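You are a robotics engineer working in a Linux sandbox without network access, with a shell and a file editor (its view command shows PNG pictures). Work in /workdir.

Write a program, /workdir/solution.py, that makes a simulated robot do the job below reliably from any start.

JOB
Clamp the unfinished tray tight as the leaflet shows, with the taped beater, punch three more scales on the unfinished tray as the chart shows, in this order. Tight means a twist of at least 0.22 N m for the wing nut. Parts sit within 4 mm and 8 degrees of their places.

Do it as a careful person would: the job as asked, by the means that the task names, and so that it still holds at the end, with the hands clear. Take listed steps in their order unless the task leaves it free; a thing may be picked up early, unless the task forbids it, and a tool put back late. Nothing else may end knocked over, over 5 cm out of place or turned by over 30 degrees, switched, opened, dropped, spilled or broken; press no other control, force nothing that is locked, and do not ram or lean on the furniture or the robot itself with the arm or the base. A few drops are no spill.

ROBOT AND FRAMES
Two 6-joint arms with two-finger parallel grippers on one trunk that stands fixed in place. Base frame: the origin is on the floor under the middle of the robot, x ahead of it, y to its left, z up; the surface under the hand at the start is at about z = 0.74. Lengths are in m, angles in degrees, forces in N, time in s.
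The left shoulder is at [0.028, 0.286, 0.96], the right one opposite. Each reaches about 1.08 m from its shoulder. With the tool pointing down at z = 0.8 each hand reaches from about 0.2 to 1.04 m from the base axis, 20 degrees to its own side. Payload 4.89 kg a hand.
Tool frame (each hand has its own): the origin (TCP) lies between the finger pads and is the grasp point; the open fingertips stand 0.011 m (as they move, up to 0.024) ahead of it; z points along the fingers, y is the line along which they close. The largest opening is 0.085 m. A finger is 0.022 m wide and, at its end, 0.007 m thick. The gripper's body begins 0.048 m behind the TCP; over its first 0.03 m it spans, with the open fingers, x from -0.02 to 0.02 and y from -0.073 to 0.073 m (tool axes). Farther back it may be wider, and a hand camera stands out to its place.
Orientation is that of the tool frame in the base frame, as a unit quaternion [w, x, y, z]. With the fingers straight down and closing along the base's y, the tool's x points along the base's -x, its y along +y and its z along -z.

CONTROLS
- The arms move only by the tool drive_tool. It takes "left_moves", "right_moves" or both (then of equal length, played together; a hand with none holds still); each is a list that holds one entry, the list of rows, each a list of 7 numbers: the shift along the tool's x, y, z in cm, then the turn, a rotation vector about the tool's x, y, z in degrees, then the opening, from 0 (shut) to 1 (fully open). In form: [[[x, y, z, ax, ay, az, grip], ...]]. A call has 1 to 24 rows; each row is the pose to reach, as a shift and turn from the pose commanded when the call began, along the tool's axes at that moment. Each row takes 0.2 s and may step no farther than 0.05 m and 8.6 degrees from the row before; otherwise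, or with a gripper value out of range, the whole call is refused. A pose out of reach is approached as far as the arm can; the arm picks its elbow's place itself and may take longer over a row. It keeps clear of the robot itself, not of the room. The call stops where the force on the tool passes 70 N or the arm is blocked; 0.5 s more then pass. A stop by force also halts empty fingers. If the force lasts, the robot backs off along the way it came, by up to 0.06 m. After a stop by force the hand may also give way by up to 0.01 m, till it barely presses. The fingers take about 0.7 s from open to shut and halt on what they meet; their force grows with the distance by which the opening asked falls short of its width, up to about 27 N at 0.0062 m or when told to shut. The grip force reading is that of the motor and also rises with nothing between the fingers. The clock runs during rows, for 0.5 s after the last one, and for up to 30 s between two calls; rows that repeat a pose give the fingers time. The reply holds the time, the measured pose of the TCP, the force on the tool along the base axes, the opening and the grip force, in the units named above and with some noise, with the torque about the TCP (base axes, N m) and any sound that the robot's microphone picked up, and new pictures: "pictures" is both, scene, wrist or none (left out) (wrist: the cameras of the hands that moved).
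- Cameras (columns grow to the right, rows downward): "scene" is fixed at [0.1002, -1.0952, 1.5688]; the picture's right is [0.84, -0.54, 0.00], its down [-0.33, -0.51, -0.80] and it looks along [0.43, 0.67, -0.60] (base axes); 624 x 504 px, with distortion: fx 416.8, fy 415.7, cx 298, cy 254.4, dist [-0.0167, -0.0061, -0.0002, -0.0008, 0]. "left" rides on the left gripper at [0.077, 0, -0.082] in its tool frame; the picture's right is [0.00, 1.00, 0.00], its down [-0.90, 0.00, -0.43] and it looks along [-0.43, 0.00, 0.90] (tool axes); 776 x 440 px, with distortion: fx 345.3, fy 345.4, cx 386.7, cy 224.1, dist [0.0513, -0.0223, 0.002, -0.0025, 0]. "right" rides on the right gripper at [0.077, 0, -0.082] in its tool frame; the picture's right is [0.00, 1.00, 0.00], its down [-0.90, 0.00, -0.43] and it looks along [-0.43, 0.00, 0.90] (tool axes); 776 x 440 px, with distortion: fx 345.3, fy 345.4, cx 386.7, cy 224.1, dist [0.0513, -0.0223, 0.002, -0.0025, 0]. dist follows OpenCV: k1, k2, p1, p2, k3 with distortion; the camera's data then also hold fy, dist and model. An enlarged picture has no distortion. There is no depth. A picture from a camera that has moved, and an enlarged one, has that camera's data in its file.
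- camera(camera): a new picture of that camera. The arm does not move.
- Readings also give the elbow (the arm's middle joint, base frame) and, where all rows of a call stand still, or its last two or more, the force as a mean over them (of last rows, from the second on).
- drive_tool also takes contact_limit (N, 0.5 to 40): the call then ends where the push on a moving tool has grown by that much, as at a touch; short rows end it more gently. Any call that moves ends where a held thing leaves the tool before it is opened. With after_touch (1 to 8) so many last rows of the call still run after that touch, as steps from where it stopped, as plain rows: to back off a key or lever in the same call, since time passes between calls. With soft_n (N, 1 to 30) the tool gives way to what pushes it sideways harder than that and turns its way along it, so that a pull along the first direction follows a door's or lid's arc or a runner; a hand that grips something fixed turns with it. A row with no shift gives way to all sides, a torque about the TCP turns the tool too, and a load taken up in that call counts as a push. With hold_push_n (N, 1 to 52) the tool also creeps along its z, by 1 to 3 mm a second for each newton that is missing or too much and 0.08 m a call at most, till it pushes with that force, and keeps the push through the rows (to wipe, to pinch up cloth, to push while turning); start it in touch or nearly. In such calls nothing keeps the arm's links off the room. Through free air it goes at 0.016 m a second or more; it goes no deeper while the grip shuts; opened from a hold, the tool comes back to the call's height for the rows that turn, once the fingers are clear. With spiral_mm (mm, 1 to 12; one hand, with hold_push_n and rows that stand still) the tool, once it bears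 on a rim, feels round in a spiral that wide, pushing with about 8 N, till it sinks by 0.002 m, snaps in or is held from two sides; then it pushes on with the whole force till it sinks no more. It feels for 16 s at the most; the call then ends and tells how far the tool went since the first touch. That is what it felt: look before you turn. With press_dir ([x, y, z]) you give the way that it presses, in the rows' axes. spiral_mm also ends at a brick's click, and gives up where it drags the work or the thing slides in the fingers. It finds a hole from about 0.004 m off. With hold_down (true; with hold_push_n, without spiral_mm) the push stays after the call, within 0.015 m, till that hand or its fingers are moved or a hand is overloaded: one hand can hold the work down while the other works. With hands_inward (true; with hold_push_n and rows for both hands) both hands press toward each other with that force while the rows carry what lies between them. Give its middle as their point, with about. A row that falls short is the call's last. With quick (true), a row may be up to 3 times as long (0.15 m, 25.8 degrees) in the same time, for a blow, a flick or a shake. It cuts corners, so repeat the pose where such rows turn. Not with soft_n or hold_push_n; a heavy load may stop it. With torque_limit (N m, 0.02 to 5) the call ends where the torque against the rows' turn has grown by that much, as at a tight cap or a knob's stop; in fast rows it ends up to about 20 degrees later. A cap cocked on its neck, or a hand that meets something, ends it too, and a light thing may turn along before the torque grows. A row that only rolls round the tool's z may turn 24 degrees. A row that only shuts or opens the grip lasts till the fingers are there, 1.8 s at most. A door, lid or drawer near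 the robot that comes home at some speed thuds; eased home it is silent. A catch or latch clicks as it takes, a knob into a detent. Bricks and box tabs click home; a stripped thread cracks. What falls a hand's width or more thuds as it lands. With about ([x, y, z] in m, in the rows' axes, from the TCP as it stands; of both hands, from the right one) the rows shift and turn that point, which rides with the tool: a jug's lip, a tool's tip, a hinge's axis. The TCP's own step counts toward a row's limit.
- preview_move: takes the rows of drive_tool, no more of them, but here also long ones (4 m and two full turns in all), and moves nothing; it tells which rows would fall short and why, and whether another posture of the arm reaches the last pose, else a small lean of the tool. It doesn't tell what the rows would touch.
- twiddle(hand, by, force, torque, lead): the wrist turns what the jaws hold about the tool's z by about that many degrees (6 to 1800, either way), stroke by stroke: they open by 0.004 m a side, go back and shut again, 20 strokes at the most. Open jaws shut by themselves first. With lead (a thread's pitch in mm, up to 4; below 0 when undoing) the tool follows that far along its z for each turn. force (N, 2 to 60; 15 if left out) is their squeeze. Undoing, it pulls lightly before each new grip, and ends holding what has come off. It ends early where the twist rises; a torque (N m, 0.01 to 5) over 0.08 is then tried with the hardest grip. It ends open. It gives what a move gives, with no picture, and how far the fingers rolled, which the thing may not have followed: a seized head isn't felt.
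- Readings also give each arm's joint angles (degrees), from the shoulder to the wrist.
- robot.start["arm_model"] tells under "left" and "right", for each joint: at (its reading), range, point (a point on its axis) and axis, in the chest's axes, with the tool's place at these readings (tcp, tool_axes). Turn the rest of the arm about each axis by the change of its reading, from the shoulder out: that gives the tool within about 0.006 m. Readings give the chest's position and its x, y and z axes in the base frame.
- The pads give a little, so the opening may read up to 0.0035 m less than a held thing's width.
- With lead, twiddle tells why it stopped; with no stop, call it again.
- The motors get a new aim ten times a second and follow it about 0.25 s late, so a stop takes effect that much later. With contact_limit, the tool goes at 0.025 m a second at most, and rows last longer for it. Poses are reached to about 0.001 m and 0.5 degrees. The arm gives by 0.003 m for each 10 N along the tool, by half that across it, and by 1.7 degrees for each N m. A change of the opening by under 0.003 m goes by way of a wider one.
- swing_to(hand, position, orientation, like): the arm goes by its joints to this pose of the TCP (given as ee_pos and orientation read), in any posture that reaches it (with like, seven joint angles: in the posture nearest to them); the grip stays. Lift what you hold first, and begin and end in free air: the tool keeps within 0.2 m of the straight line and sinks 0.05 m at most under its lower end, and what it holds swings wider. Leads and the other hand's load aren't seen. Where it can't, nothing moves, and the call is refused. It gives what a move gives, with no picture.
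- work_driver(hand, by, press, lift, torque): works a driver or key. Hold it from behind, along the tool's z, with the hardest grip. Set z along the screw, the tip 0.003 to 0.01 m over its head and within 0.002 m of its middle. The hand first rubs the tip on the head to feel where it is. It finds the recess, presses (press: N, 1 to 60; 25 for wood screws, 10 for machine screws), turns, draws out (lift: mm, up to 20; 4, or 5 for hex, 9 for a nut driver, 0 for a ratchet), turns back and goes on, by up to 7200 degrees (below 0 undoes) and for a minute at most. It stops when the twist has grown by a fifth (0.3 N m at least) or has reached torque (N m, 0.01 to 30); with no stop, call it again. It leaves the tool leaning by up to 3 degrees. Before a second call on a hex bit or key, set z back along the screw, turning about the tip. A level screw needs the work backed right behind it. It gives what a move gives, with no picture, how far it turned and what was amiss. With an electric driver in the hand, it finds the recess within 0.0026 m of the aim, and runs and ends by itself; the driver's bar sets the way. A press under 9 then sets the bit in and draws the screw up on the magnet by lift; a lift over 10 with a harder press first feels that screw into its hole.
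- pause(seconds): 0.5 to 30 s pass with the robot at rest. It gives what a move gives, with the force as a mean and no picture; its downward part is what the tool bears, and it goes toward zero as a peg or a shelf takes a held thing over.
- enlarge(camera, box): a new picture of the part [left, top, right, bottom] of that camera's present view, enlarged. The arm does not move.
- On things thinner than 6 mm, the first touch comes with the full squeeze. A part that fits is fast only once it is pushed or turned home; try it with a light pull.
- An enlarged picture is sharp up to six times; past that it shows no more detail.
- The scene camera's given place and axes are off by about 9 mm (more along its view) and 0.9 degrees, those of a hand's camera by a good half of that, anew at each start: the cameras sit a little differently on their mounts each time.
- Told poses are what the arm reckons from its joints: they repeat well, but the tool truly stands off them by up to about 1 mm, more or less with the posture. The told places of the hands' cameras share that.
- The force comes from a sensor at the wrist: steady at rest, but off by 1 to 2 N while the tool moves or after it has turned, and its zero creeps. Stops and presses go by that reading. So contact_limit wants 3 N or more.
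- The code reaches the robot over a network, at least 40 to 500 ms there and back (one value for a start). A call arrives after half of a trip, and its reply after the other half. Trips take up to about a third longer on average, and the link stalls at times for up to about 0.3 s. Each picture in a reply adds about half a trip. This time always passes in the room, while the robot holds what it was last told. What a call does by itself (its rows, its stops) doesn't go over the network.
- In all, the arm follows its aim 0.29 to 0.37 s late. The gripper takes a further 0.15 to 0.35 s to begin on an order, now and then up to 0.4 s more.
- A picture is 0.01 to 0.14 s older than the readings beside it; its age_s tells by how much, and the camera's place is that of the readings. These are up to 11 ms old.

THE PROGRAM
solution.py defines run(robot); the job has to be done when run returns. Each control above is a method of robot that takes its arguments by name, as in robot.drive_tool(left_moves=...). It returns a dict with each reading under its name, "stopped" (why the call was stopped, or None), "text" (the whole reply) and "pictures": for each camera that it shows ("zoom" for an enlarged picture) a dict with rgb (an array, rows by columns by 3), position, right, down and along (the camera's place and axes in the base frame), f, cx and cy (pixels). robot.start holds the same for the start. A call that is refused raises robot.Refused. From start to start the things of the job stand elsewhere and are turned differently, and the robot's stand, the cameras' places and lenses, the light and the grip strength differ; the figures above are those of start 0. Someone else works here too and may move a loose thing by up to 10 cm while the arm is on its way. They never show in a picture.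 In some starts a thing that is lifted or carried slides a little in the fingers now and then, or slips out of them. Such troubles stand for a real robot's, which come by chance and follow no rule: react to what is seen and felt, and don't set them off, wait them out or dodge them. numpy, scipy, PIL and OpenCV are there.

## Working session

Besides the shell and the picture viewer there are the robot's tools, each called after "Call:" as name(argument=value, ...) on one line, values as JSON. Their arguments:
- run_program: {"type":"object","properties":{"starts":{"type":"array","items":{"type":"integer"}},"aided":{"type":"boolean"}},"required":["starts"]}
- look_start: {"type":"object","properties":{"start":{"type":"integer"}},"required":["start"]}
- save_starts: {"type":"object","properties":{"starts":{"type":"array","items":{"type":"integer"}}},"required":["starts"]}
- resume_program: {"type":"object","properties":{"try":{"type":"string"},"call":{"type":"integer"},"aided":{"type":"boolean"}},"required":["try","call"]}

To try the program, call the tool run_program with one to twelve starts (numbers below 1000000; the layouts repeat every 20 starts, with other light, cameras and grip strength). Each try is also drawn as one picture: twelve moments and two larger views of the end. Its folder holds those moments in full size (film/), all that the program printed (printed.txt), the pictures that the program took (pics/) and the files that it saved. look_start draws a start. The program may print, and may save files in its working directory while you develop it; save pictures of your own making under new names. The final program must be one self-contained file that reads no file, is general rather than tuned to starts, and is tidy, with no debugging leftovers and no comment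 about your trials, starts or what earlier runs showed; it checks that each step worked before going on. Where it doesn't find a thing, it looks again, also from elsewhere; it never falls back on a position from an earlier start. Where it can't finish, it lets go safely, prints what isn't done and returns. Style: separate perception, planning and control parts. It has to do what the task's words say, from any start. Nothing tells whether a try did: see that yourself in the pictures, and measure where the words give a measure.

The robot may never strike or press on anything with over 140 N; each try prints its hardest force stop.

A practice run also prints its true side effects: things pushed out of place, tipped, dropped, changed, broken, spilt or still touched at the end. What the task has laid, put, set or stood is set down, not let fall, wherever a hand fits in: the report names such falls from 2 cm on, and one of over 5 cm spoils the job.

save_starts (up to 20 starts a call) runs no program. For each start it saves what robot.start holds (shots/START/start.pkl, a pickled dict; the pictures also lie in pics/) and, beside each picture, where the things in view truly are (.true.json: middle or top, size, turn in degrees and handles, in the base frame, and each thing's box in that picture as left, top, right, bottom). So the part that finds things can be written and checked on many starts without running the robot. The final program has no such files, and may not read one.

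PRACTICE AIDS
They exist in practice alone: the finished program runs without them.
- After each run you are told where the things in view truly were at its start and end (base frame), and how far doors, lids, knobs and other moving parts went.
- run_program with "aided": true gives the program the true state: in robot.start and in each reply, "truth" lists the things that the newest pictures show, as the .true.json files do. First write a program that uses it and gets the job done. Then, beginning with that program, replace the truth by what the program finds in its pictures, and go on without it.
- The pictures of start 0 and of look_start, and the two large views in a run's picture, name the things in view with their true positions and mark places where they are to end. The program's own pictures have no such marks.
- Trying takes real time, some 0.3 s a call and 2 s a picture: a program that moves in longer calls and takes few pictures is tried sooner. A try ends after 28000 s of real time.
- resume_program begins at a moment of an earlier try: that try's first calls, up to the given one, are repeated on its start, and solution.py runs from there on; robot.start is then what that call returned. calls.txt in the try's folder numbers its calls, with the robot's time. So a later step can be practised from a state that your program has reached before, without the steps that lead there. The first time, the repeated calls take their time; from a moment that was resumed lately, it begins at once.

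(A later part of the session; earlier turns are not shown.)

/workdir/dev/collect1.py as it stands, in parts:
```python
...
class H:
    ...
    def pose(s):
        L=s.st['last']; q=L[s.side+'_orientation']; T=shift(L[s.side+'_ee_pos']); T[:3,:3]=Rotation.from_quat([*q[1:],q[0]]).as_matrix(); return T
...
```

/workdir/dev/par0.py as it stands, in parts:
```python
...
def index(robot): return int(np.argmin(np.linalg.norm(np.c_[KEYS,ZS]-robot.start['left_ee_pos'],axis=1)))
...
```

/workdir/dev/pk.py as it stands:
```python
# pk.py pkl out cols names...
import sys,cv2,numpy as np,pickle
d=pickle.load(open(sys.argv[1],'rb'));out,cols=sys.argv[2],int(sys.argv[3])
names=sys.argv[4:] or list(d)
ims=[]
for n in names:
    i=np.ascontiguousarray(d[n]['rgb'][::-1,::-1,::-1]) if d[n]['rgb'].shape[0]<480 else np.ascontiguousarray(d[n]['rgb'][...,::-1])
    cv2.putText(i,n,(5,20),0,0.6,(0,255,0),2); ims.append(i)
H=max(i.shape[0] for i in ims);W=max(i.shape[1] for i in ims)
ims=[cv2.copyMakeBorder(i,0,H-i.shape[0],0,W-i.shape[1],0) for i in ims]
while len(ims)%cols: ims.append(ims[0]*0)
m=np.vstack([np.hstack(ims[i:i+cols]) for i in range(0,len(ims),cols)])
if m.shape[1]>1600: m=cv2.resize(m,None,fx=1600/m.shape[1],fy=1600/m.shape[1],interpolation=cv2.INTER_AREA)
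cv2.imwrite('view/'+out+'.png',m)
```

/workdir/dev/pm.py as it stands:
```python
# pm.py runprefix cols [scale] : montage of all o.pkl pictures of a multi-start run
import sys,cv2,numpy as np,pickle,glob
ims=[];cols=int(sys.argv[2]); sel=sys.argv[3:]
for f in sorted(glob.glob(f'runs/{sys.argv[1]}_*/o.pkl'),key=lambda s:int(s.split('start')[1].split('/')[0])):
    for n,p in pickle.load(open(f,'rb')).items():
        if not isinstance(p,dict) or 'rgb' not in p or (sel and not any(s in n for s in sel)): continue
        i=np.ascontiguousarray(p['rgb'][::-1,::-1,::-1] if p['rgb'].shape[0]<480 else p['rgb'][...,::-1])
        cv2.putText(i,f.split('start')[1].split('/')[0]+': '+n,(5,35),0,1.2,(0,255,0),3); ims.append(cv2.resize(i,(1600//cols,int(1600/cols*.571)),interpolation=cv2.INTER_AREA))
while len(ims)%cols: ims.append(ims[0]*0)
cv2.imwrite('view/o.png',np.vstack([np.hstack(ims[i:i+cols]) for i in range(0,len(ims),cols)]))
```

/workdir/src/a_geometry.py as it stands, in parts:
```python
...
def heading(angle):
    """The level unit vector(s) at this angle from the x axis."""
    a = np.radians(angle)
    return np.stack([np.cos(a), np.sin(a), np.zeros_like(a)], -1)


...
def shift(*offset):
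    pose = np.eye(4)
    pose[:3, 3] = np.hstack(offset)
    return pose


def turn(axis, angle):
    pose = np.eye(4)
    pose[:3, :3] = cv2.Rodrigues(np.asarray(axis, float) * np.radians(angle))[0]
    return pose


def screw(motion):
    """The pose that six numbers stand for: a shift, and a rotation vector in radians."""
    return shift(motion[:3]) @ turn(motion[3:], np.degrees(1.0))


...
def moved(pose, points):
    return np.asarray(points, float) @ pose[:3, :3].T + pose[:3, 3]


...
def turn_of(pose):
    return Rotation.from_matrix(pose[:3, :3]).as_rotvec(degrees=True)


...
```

View /workdir/view/a.png

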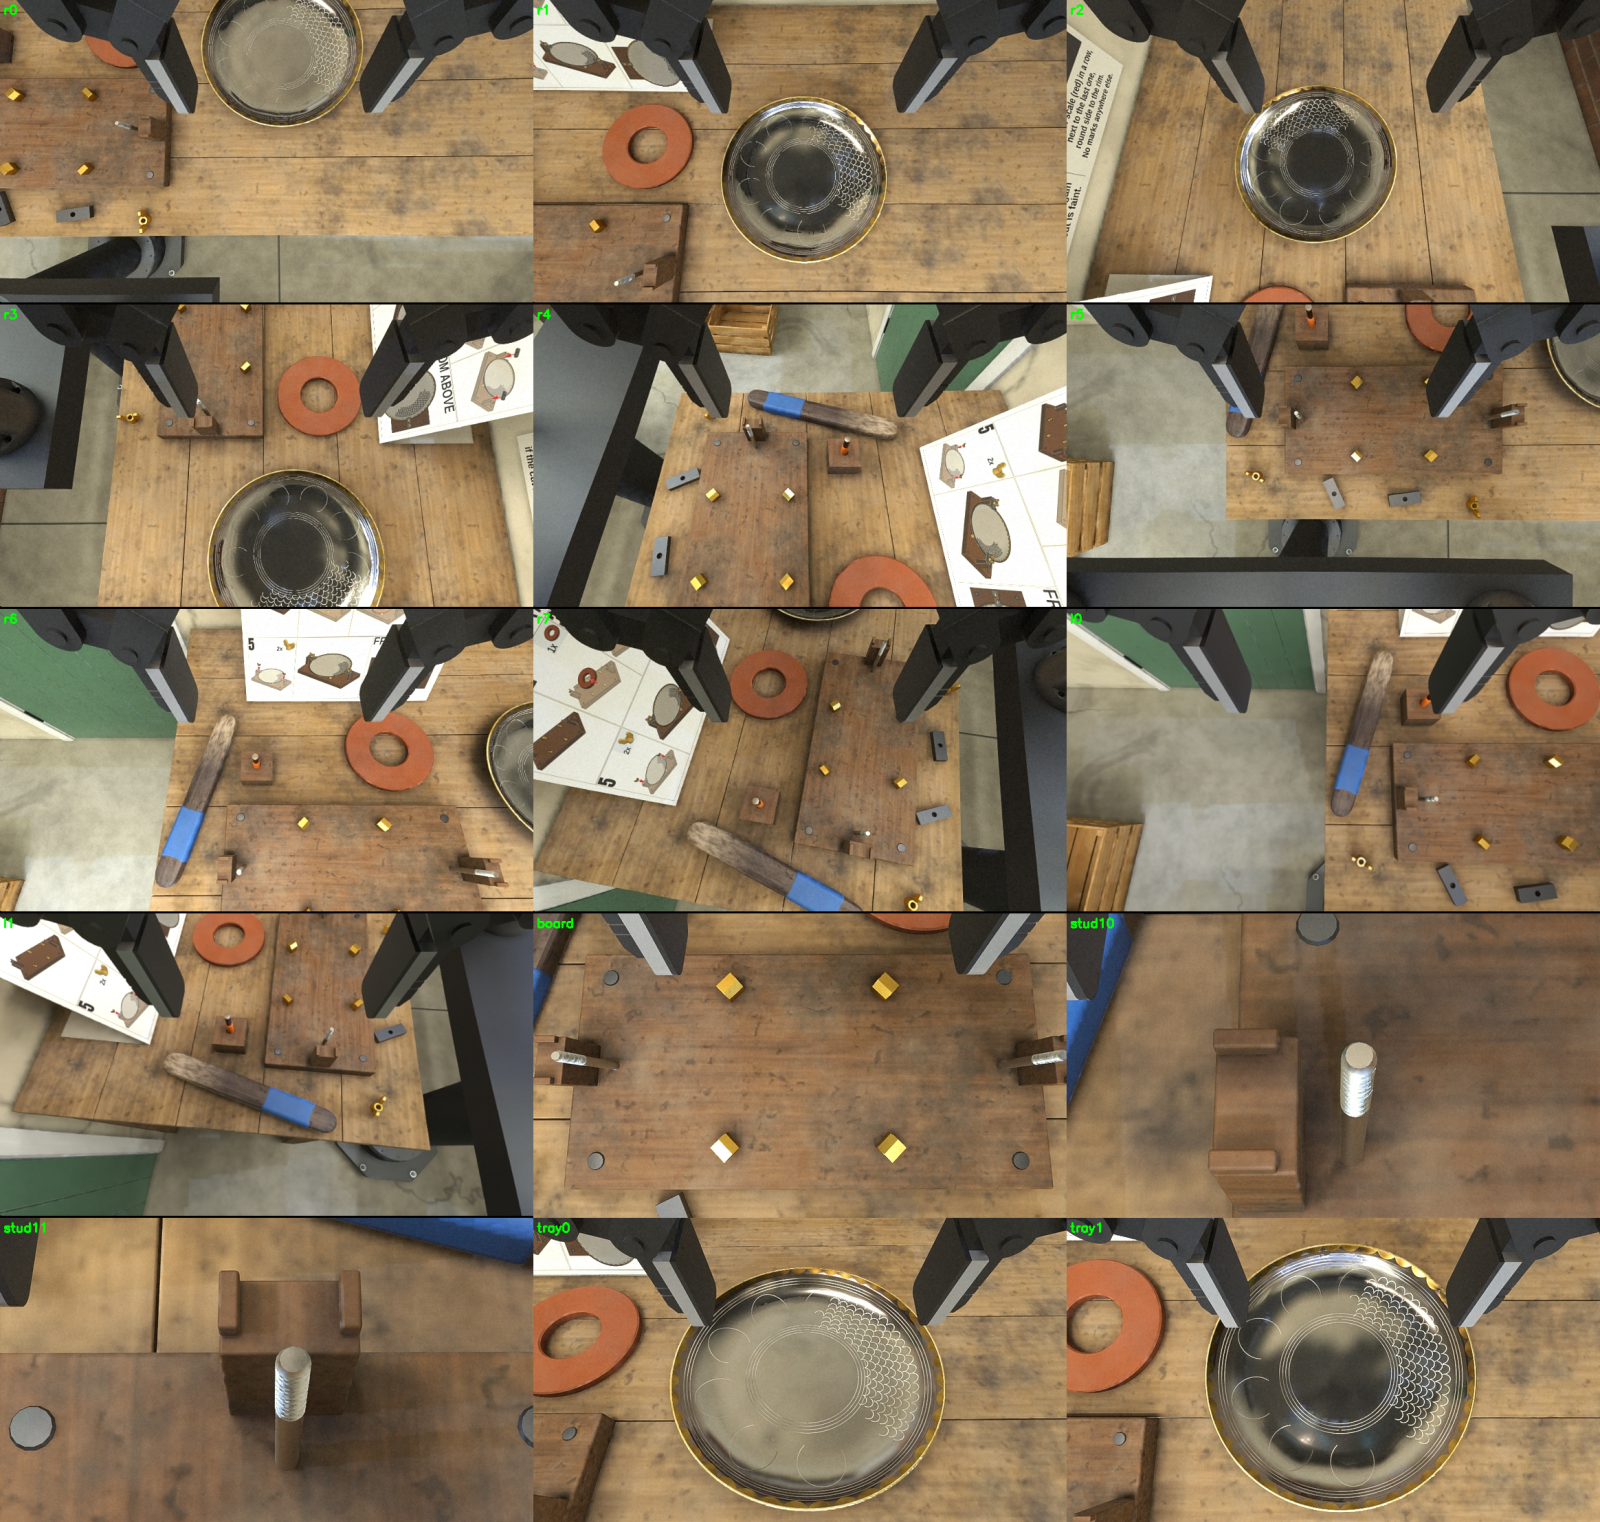

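```bash
cd /workdir; python - <<'EOF'
import pickle,numpy as np
np.set_printoptions(precision=2,suppress=True,linewidth=150)
from scipy.spatial.transform import Rotation as Rot
views=[([.42,-.66,1.13],0,-20),([.62,-.68,1.14],0,-12),([.58,-.62,1.14],-90,-8),([.58,-.52,1.14],90,-15),([.56,-.2,1.14],90,0),([.42,-.12,1.14],0,-25),([.56,-.1,1.14],0,-5),([.56,-.1,1.14],-80,-8)]
for s in(20,21,29):
  d=pickle.load(open(f'runs/037_start{s}/o.pkl','rb'))
  for i in range(8):
        p=d[f'r{i}']; e,R=p['tool'][:3,3],p['tool'][:3,:3]; C=np.array([p['right'],p['down'],p['along']]).T
        print(s,i,(e-views[i][0])*1000,(p['position']-C@Rot.from_euler('xyz',[-25.52,0,90],degrees=True).as_matrix().T@[.077,0,-.082]-views[i][0])*1000,Rot.from_matrix(R.T@C).as_euler('xyz',degrees=True),p['age_s'])
EOF
```

```text
20 0 [-0.5 -0.6 -0.7] [-0.33 -0.57 -0.05] [-25.48  -0.11  90.03] 0.029
20 1 [-0.1  0.3 -0.3] [0.31 0.44 0.16] [-25.54  -0.06  90.06] 0.019
20 2 [ 0.1 -0.2  0.5] [ 0.37 -0.29  0.94] [-25.44   0.04  90.11] 0.044
20 3 [-0.1 -0.4 -0.5] [ 0.2  -0.44  0.12] [-25.48  -0.    90.07] 0.017
20 4 [-0.4  1.   0. ] [0.12 1.08 0.5 ] [-25.54  -0.01  90.08] 0.026
20 5 [ 0.3 -1.1 -0.5] [ 0.54 -0.95 -0.06] [-25.48   0.02  90.06] 0.018
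20 6 [-0.1 -0.1  0.3] [ 0.01 -0.06  0.82] [-25.45   0.01  90.09] 0.039
20 7 [-0.2 -0.3  0.4] [-0.01 -0.11  0.8 ] [-25.42  -0.01  90.04] 0.021
21 0 [-0.1  0.   0. ] [-0.11 -0.01  1.05] [-25.49  -0.12  90.06] 0.041
21 1 [-0.2 -0.1 -0.7] [-0.33 -0.73  0.35] [-25.51  -0.08  90.02] 0.028
21 2 [-0.6 -0.4  0.4] [-0.64 -0.64  1.45] [-25.43  -0.07  90.04] 0.028
21 3 [ 0.7  0.9 -0.7] [0.92 0.24 0.16] [-25.39   0.04  90.09] 0.023
21 4 [-1.9  0.  -1.5] [-1.82 -0.38 -0.54] [-25.51   0.09  90.02] 0.034
21 5 [ 0.3 -1.4  0.3] [-0.31 -1.42  1.26] [-25.35  -0.05  90.04] 0.021
21 6 [-0.4  0.7  0.4] [-0.19  0.21  1.38] [-25.46  -0.05  90.13] 0.032
21 7 [-0.1 -0.2 -0.2] [-0.1  -0.17  0.83] [-25.55  -0.02  89.98] 0.023
29 0 [-0.1  0.2 -0.3] [-0.32 -0.06  0.38] [-25.49   0.05  90.08] 0.042
29 1 [-0.2 -0.1  0.4] [-0.44 -0.31  1.57] [-25.63   0.06  89.97] 0.042
29 2 [-0.1 -0.4  0.4] [-0.07 -0.43  0.95] [-25.36   0.03  89.94] 0.048
29 3 [ 0.6 -0.7 -0.2] [ 0.82 -0.77  0.69] [-25.49  -0.08  90.08] 0.048
29 4 [-1.1  0.6 -0.7] [-0.9   0.6   0.31] [-25.61  -0.07  89.99] 0.053
29 5 [0.2 0.3 0.8] [-0.22  0.26  1.39] [-25.46   0.04  89.99] 0.037
29 6 [-0.1 -0.2  0. ] [-0.02 -0.19  1.03] [-25.61   0.1   90.01] 0.032
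29 7 [-0.1  0.   0.3] [-0.15  0.12  1.07] [-25.46   0.19  90.03] 0.028
```

```bash
cd /workdir; python dev/pk.py runs/006_start8/cal.pkl a 2 right_fo right_fm right_fc grip_sidez; python dev/pm.py 037 8 nut strap
```

```text
(no output)
```

View /workdir/view/a.png

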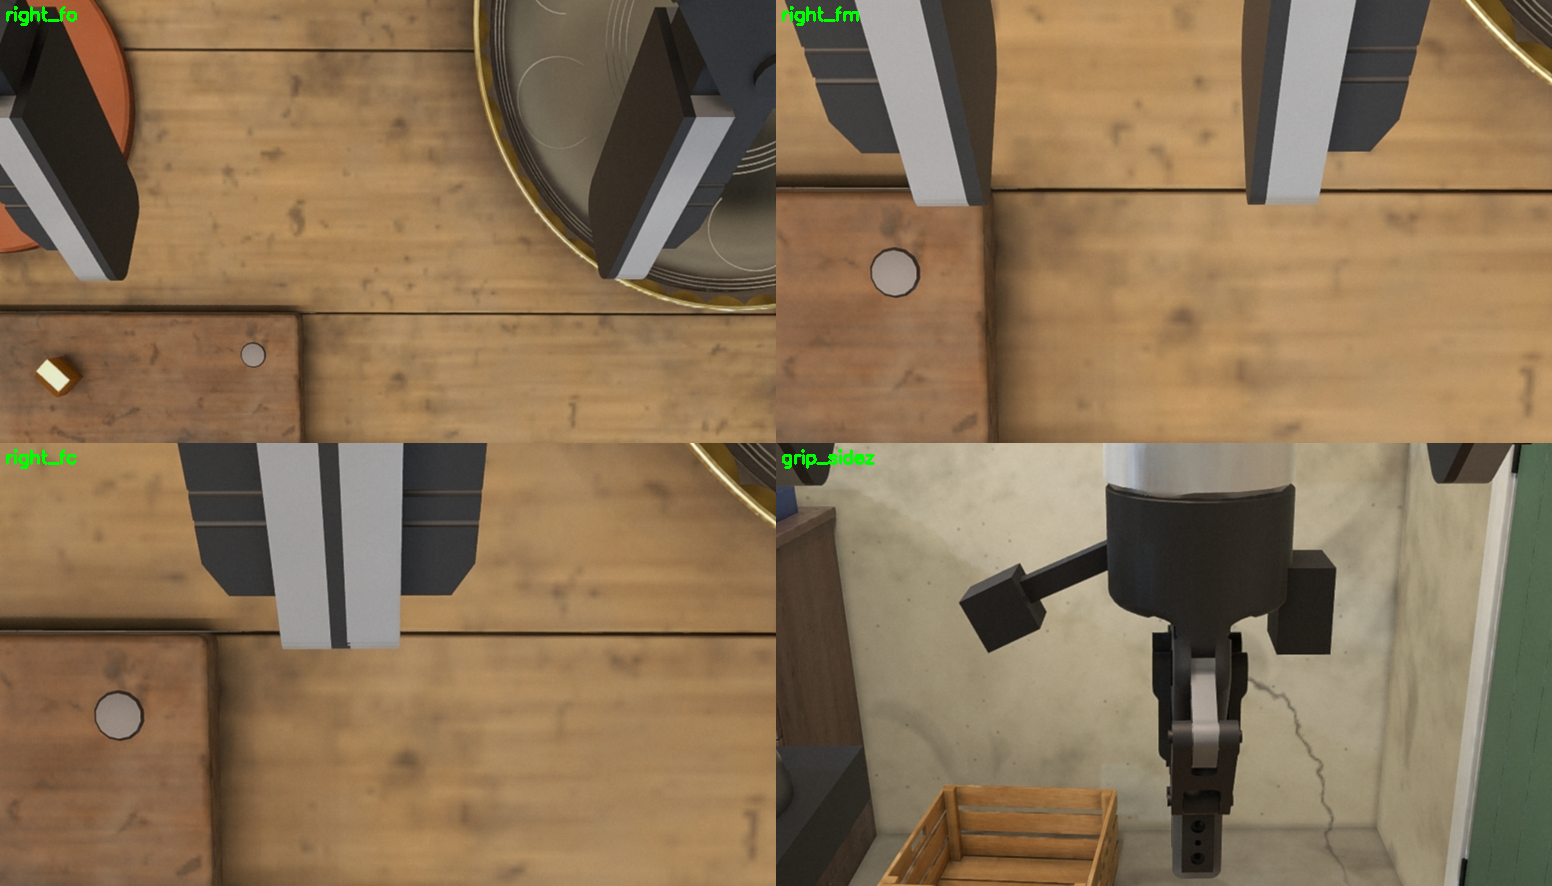

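View /workdir/view/o.png

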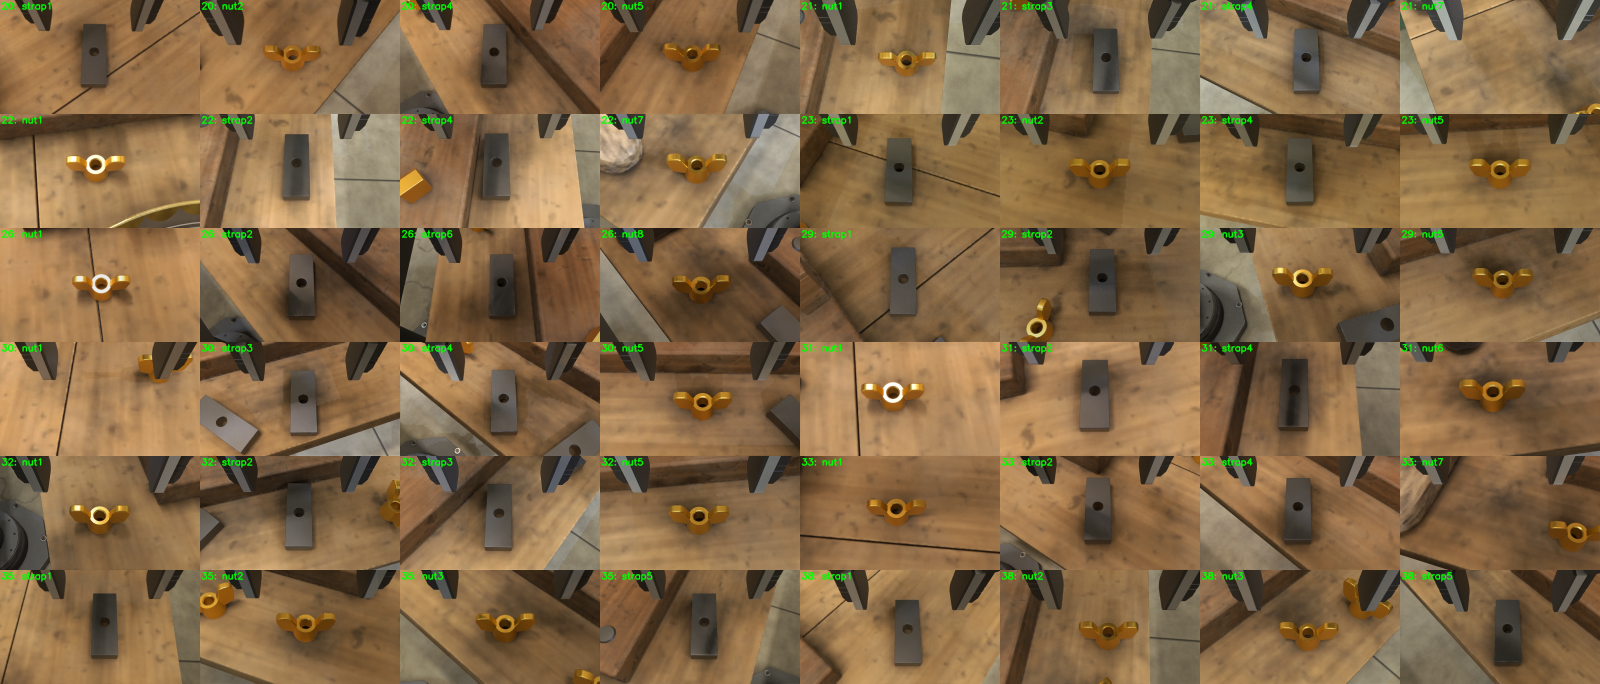

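```bash
cd /workdir/src
cat > a1_sizes.py <<'EOF'
def box(x, y, z):
    """The corners of a box that spans the given ranges."""
    return np.array(list(itertools.product(x, y, z)), float)


def ring(radius, z, count=24):
    return radius * heading(np.arange(count) * 360.0 / count) + z * Z


# ---- The hand -------------------------------------------------------------------------

FULL_OPENING = 0.085
CAMERA = shift(0.077, 0, -0.082) @ turn(Z, 90) @ turn(X, -25.52)


def tip_reach(opening):
    """How far the fingertips stand ahead of the TCP."""
    return np.sqrt(0.057 ** 2 - (opening / 2 - 0.006) ** 2) - 0.0327


def finger_boxes(opening):
    """Pads, backings and knuckles as (x, y, z) ranges in the tool's frame."""
    half, tip = opening / 2, tip_reach(opening)
    one = [((-0.011, 0.011), (half, half + 0.008), (tip - 0.038, tip)),
           ((-0.008, 0.008), (half + 0.008, half + 0.016), (tip - 0.030, tip - 0.004)),
           ((-0.015, 0.015), (half + 0.006, half + 0.031), (tip - 0.050, tip - 0.028)),
           ((-0.020, 0.020), (0.0, max(half + 0.031, 0.062)), (-0.090, tip - 0.050))]
    return one + [(x, (-y[1], -y[0]), z) for x, y, z in one]


# ---- The things -----------------------------------------------------------------------

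TABLE = 0.740

EOF
cat > b0_view.py <<'EOF'
# ======================================================================================
# Perception
# ======================================================================================


def blur(image, sigma):
    return cv2.GaussianBlur(image, (0, 0), sigma)


def sample(image, pixels):
    """The image's values at a 2-D array of pixel places; zero outside the picture."""
    pixels = np.clip(pixels, -100, 5000).astype(np.float32)
    return cv2.remap(image, pixels[..., 0], pixels[..., 1], cv2.INTER_LINEAR)


def fill_hull(image, pixels, value):
    corners = np.round(np.clip(pixels, -4000, 4000) * 16).astype(np.int32)
    cv2.fillConvexPoly(image, cv2.convexHull(corners), value, shift=4)


class View:
    """A hand camera's picture, and the place from which it was taken."""

    def __init__(self, picture, tool_place, opening, mount):
        self.rgb = np.asarray(picture["rgb"], np.float32)
        self.focal = np.array([picture["f"], picture.get("fy", picture["f"])])
        self.middle = np.array([picture["cx"], picture["cy"]])
        self.distortion = np.array(picture.get("dist", np.zeros(5)), float)
        axes = Rotation.from_matrix(np.c_[picture["right"], picture["down"], picture["along"]])
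        self.tool = shift(tool_place)
        self.tool[:3, :3] = axes.as_matrix() @ CAMERA[:3, :3].T
        self.opening = opening
        self.maps = {}
        self.set_mount(mount)

    def set_mount(self, mount):
        """Take in how the camera sits (None while that is unknown) and mask the fingers."""
        self.pose = self.tool @ CAMERA @ (np.eye(4) if mount is None else mount)
        self.clear = np.ones(self.rgb.shape[:2], np.float32)
        margin = np.array([-1, 1]) * (0.006 if mount is None else 0.0007)
        for spans in finger_boxes(self.opening):
            fill_hull(self.clear, self.project(moved(self.tool, box(*(spans + margin)))), 0)

    def depth(self, points):
        return (np.asarray(points) - self.pose[:3, 3]) @ self.pose[:3, 2]

    def project(self, points):
        local = (np.asarray(points, float) - self.pose[:3, 3]) @ self.pose[:3, :3]
        depth = np.maximum(local[..., 2], 0.004)
        x, y = local[..., 0] / depth, local[..., 1] / depth
        k1, k2, p1, p2 = self.distortion[:4]
        r2 = np.minimum(x * x + y * y, 2.0)
        gain = 1 + k1 * r2 + k2 * r2 * r2 + 2 * p1 * np.clip(y, -2, 2) + 2 * p2 * np.clip(x, -2, 2)
        return np.stack([x * gain + p2 * r2, y * gain + p1 * r2], -1) * self.focal + self.middle

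    def rays(self, pixels):
        """The directions of these pixels, in the camera's axes."""
        flat = ((np.asarray(pixels, float) - self.middle) / self.focal).reshape(-1, 1, 2)
        flat = cv2.undistortPoints(flat, np.eye(3), self.distortion).reshape(-1, 2)
        return np.c_[flat, np.ones(len(flat))]

    def on_level(self, pixels, z):
        return meet_level(self.pose, self.rays(pixels), z)

    def shows(self, points):
        """The share of these points that is in the picture and not behind a finger."""
        return float(sample(self.clear, self.project(np.atleast_2d(points))[None]).mean())


def meet_level(camera, rays, z):
    rays = rays @ camera[:3, :3].T
    return camera[:3, 3] + rays * ((z - camera[2, 3]) / np.minimum(rays[:, 2], -1e-3))[:, None]


class Grid:
    """A map of a level patch: rows go along y, columns along x."""

    def __init__(self, low, high, cell):
        self.low, self.cell = np.array(low[:2], float), cell
        self.xy = np.stack(np.meshgrid(np.arange(low[0], high[0], cell), np.arange(low[1], high[1], cell)), -1)

    def points(self, z):
        return np.dstack([self.xy, np.broadcast_to(z, self.xy.shape[:2])])

    def places(self, cells, z):
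        cells = np.atleast_2d(cells)
        return np.c_[self.low + cells * self.cell, np.full(len(cells), z)]

    def cells(self, points):
        return (np.asarray(points)[..., :2] - self.low) / self.cell


BENCH = (0.16, -1.04), (1.12, 0.40)


# ---- How the cameras sit on their mounts ----------------------------------------------


def table_grain(view, grid):
    """The picture laid onto the table top, its grain brought out, and where it can be trusted."""
    pixels = view.project(grid.points(TABLE))
    grey = np.log(sample(view.rgb.mean(2), pixels) + 10)
    grain = blur(grey, 1.0) - blur(grey, 6.0)
    grain /= np.sqrt(blur(grain * grain, 10.0)) + 0.005
    trusted = cv2.erode((sample(view.clear, pixels) > 0.99).astype(np.uint8), np.ones((31, 31)))
    return np.clip(128 + 35 * grain, 0, 255).astype(np.uint8), trusted


def match_grain(first, second):
    """Pairs of cells at which two pictures of the table show the same spot."""
    spots = cv2.goodFeaturesToTrack(first[0], 200, 0.001, 18, mask=first[1] & second[1], blockSize=11)
    if spots is None:
        return np.zeros((0, 2, 2))
    found = cv2.calcOpticalFlowPyrLK(first[0], second[0], spots, None, winSize=(25, 25), maxLevel=3)[0]
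    pairs = np.concatenate([spots, found], 1)
    pairs = pairs[np.linalg.norm(pairs[:, 0] - pairs[:, 1], axis=1) < 45]
    patches = [[cv2.getRectSubPix(image[0], (25, 25), (float(x), float(y)))
                for image, (x, y) in zip((first, second), pair)] for pair in pairs]
    likeness = np.array([cv2.matchTemplate(*two, cv2.TM_CCOEFF_NORMED)[0, 0] for two in patches])
    return pairs[likeness > 0.8]


def calibrate(views_by_side):
    """Each camera's offset on its mount: the one with which all views agree on the table's grain."""
    sides = list(views_by_side)
    views = [(sides.index(side), view) for side in sides for view in views_by_side[side]]
    grid = Grid(*BENCH, 0.0013)
    offsets = np.zeros(6 * len(sides))

    def gaps(offsets):
        mounts = [screw(six) for six in offsets.reshape(-1, 6)]
        cameras = [view.tool @ CAMERA @ mounts[k] for k, view in views]
        return np.vstack([meet_level(cameras[i], a, TABLE) - meet_level(cameras[j], b, TABLE)
                          for i, j, a, b in matches])[:, :2]

    def softened(offsets, scale):
        gap = gaps(offsets) / scale
        return (gap / np.sqrt(1 + (gap ** 2).sum(1, keepdims=True))).ravel()

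    for scales in ((0.010, 0.003, 0.001), (0.002, 0.0005)):
        grains = [table_grain(view, grid) for _, view in views]
        matches = []
        for i, j in itertools.combinations(range(len(views)), 2):
            pairs = match_grain(grains[i], grains[j])
            if len(pairs) > 3:
                both = zip((views[i][1], views[j][1]), pairs.transpose(1, 0, 2))
                matches.append((i, j, *(v.rays(v.project(grid.places(cells, TABLE))) for v, cells in both)))
        for scale in scales:
            offsets = least_squares(softened, offsets, args=(scale,), x_scale=0.001, max_nfev=30).x
        mounts = [screw(six) for six in offsets.reshape(-1, 6)]
        for k, view in views:
            view.set_mount(mounts[k])
    agreeing = int((np.linalg.norm(gaps(offsets), axis=1) < 0.001).sum())
    return dict(zip(sides, mounts)), agreeing


EOF
cat > ../dev/lib.py <<'EOF'
import glob,pickle,time,sys,os
import numpy as np
np.set_printoptions(precision=4,suppress=True,linewidth=170)
for _f in sorted(glob.glob('/workdir/src/*.py')): exec(compile(open(_f).read(),_f,'exec'))
S37=[20,21,22,23,26,29,30,31,32,33,35,38]
def raw37(s): return pickle.load(open(f'/workdir/runs/037_start{s}/o.pkl','rb'))
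def load37(s):
    d=raw37(s); m=pickle.load(open(f'/workdir/runs/037_start{s}/mount.pkl','rb'))
    return {n:View(p,p['tool'][:3,3],p['width'],m['left' if n in('l0','l1') else 'right']) for n,p in d.items() if n!='truth'},d
def u8(a,lo=0,hi=255):
    a=np.clip((np.asarray(a,float)-lo)/(hi-lo)*255,0,255).astype(np.uint8); return np.ascontiguousarray(np.dstack([a]*3) if a.ndim==2 else a)
def mont(ims,cols,name='a',W=1600,labels=None):
    w=W//cols; h=int(max(i.shape[0]/i.shape[1] for i in ims)*w); out=[]
    for k,i in enumerate(ims):
        i=cv2.resize(u8(i),(w,int(w*i.shape[0]/i.shape[1])),interpolation=cv2.INTER_AREA if i.shape[1]>w else cv2.INTER_LINEAR); o=np.zeros((h,w,3),np.uint8); o[:len(i)]=i[:h]
        if labels: cv2.putText(o,str(labels[k]),(3,14),0,.45,(0,255,0),1)
        out.append(o)
    while len(out)%cols: out.append(out[0]*0)
    cv2.imwrite(f'/workdir/view/{name}.png',np.vstack([np.hstack(out[i:i+cols]) for i in range(0,len(out),cols)])[...,::-1])
def dots(im,px,c=(0,255,0),r=1):
    for p in np.reshape(px,(-1,2)):
        if abs(p).max()<5000: cv2.circle(im,(int(p[0]*16),int(p[1]*16)),int(r*16),c,-1,cv2.LINE_AA,4)
    return im
EOF
cd ..; cat > dev/t_cal.py <<'EOF'
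from lib import *
for s in S37:
    d=raw37(s); V=lambda n:View(d[n],d[n]['tool'][:3,3],d[n]['width'],None)
    t=time.time(); m,n=calibrate({'right':[V(f'r{i}') for i in range(8)],'left':[V('l0'),V('l1')]})
    print(s,n,round(time.time()-t,1),*[(np.round(T[:3,3]*1000,1),np.round(turn_of(T),2)) for T in m.values()])
    pickle.dump(m,open(f'/workdir/runs/037_start{s}/mount.pkl','wb'))
EOF
cd dev; python t_cal.py
```

```text
Traceback (most recent call last):
  File "/workdir/dev/t_cal.py", line 1, in <module>
    from lib import *
  File "/workdir/dev/lib.py", line 4, in <module>
    for _f in sorted(glob.glob('/workdir/src/*.py')): exec(compile(open(_f).read(),_f,'exec'))
                                                      ~~~~^^^^^^^^^^^^^^^^^^^^^^^^^^^^^^^^^^^^
  File "/workdir/src/a1_sizes.py", line 13, in <module>
    CAMERA = shift(0.077, 0, -0.082) @ turn(Z, 90) @ turn(X, -25.52)
             ^^^^^
NameError: name 'shift' is not defined
```

```bash
cd /workdir; mv src/a_geometry.py src/a0_geometry.py; cd dev; python -c "
from lib import *
print(CAMERA)"; python t_cal.py
```

```text
[[ 0.     -0.9024 -0.4308  0.077 ]
 [ 1.      0.      0.      0.    ]
 [ 0.     -0.4308  0.9024 -0.082 ]
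 [ 0.      0.      0.      1.    ]]
20 1172 5.7 (array([-4.9, -0.1, -9.5]), array([ 0.37, -0.13, -0.32])) (array([ 3.2, -2.5, -2. ]), array([-0.17, -0.12, -0.47]))
21 1000 5.7 (array([ 5.4,  5. , -6.6]), array([0.45, 0.24, 0.13])) (array([1.8, 3.8, 3. ]), array([ 0.21,  0.16, -0.34]))
22 1233 5.6 (array([-2.5, -3.3, -0.8]), array([0.27, 0.01, 0.43])) (array([-0.3,  6.8,  2.9]), array([ 0.61, -0.49,  0.1 ]))
23 1169 5.8 (array([0. , 0.9, 1.3]), array([ 0.44,  0.02, -0.03])) (array([-0.6, -4. , -5.8]), array([ 0.29,  0.01, -0.07]))
26 1413 5.7 (array([ 1.2,  2.2, -5.4]), array([0.36, 0.4 , 0.34])) (array([ 2.1, -5.4,  0.3]), array([-0.68, -0.36, -0.06]))
29 1162 6.2 (array([ 4.1, -3.1,  0.4]), array([ 0.17, -0.27, -0.19])) (array([-1.3,  2.3, -2.3]), array([ 0.33,  0.01, -0.06]))
30 1090 7.4 (array([ 3.8,  3.8, -4.9]), array([-0.03,  0.22,  0.42])) (array([ 6.7, -2.4, -0.3]), array([-0.29,  0.02, -0.26]))
31 1782 5.6 (array([-3.4, -1.4, 12.7]), array([ 0.86, -0.32,  0.02])) (array([ 3.4, -2.3, -4.7]), array([ 0.36, -0.04,  0.11]))
32 1718 5.5 (array([-0.8,  2.4, -0.9]), array([-0.23,  0.36, -0.28])) (array([-1. , -3. ,  0.1]), array([ 0.63, -0.69, -0.27]))
33 1706 5.5 (array([-0.3, -1.9, -1.7]), array([ 0.19, -0.32, -0.16])) (array([ 1.3, -2.7, -0.3]), array([-0.15,  0.07, -0.09]))
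35 1024 5.7 (array([ 4.2, -0.7, -3.5]), array([0.25, 0.26, 0.01])) (array([ 1. , -5.2,  2.6]), array([0.22, 0.06, 0.82]))
38 1124 5.6 (array([ 7. ,  4.7, -2.9]), array([-0.19,  0.2 , -0.35])) (array([ 3.1, -2.5,  3.5]), array([-0.26, -0.5 , -0.11]))
```

```bash
cd /workdir/dev; cat > t1.py <<'EOF'
from lib import *
ims=[]
g=Grid(*BENCH,.002)
for s in S37:
    V,d=load37(s); row=[]
    for n,v in V.items():
        l=np.log(blur(v.rgb,1.5)+6); c=np.stack([l[...,0]-l[...,1],l[...,1]-l[...,2]],-1)[v.clear>0]
        H,a,b=np.histogram2d(c[:,0],c[:,1],[np.arange(.12,.7,.01),np.arange(.2,.9,.01)]); H=blur(H,2); i,j=np.unravel_index(H.argmax(),H.shape)
        k=(abs(c[:,0]-a[i])<.04)&(abs(c[:,1]-b[j])<.04)
        row.append(f'{n[:3]}:{a[i]*100:.0f},{b[j]*100:.0f},{np.exp(np.median(l[...,1][v.clear>0][k])):.0f}')
    print(s,*row[:10:2],row[9],*row[15:])
    if s in(20,23,26,32):
        A=np.array([np.where(sample(v.clear,v.project(g.points(.75)))[...,None]>.99,sample(v.rgb,v.project(g.points(.75))),np.nan) for n,v in V.items() if n[0]=='r'])
        M=np.nan_to_num(np.nanmedian(A,0)).transpose(1,0,2)[::-1,::-1]; l=np.log(M+6)
        ims+=[M,u8(l[...,1]-l[...,2],-.2,1.5),u8(l[...,0]-l[...,1],-.2,1.)]
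mont(ims,3)
EOF
python t1.py 2>/dev/null
```

```text
20 r0:27,41,150 l1:21,32,128 r2:27,41,131 r4:29,41,116 r6:12,23,123 r7:29,41,131 tra:28,41,129 tra:28,41,137 str:28,41,123 nut:29,44,121 pad:29,42,132 str:28,40,114 nut:29,41,110 pun:30,42,107 bea:12,22,141
21 r0:18,33,159 l1:21,33,128 r2:19,33,151 r4:20,35,145 r6:20,34,150 r7:19,34,126 tra:18,32,142 tra:18,32,156 nut:20,36,135 pad:20,35,148 str:21,37,124 str:18,31,138 pun:22,37,116 bea:21,36,104 nut:18,31,137
22 r0:19,31,173 l1:23,33,138 r2:20,33,159 r4:23,35,126 r6:22,35,150 r7:23,35,125 tra:20,32,170 tra:20,32,169 nut:23,37,139 str:21,33,149 pad:21,34,166 str:20,31,160 pun:22,35,135 bea:27,32,114 nut:20,33,137
23 r0:23,47,121 l1:22,38,108 r2:23,46,124 r4:25,48,97 r6:24,47,100 r7:24,46,99 tra:22,46,130 tra:22,46,123 str:23,47,117 nut:26,52,111 pad:23,47,117 str:25,50,114 nut:22,46,125 pun:24,46,102 bea:22,43,91
26 r0:25,37,130 l1:27,38,138 r2:26,39,127 r4:29,41,117 r6:28,40,136 r7:28,41,124 tra:27,40,128 tra:27,40,131 nut:27,41,138 str:28,40,101 pad:28,41,125 str:30,42,89 pun:28,40,117 nut:29,41,77 bea:27,36,111
29 r0:22,36,115 l1:32,43,100 r2:23,36,108 r4:24,37,107 r6:24,36,103 r7:24,37,101 tra:23,37,122 tra:23,37,119 str:23,35,111 str:25,40,96 nut:25,40,103 pad:24,37,104 nut:22,36,115 pun:24,36,90 bea:23,35,89
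30 r0:25,38,138 l1:26,39,154 r2:12,23,124 r4:27,40,123 r6:27,39,122 r7:27,39,114 tra:25,37,145 tra:25,38,142 nut:25,37,150 pad:26,39,154 str:28,41,118 str:28,42,101 nut:25,35,118 pun:28,41,122 bea:31,32,102
31 r0:24,36,154 l1:26,38,147 r2:25,37,150 r4:27,38,135 r6:27,38,135 r7:26,37,140 tra:24,36,158 tra:24,36,146 nut:24,35,150 str:25,36,144 pad:26,38,135 str:27,38,112 pun:28,38,135 nut:27,38,105 bea:27,38,136
32 r0:20,34,144 l1:17,34,128 r2:21,35,132 r4:23,37,133 r6:22,36,128 r7:23,36,136 tra:22,37,136 nut:24,38,118 str:23,36,117 str:22,34,137 pad:23,37,128 nut:22,33,119 pun:23,34,102 bea:23,30,91
33 r0:27,39,120 l1:32,42,115 r2:12,23,110 r4:29,40,121 r6:29,40,103 r7:29,40,110 tra:28,40,120 tra:28,40,126 nut:29,41,112 str:29,41,114 pad:29,41,123 str:29,39,118 pun:29,40,106 nut:29,40,91 bea:28,37,109
35 r0:23,40,127 l1:27,42,130 r2:24,41,130 r4:25,41,122 r6:25,41,114 r7:25,41,122 tra:24,41,135 tra:24,41,138 str:25,42,130 nut:24,39,116 nut:25,40,99 pad:26,42,115 str:26,40,105 pun:26,41,92 bea:29,36,87
38 r0:22,39,139 l1:24,38,119 r2:23,40,129 r4:24,40,129 r6:24,40,137 r7:24,40,130 tra:12,26,118 tra:23,40,124 str:24,41,133 nut:24,39,114 nut:23,37,118 pad:25,40,119 str:25,40,101 pun:25,38,102 bea:25,37,87
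```

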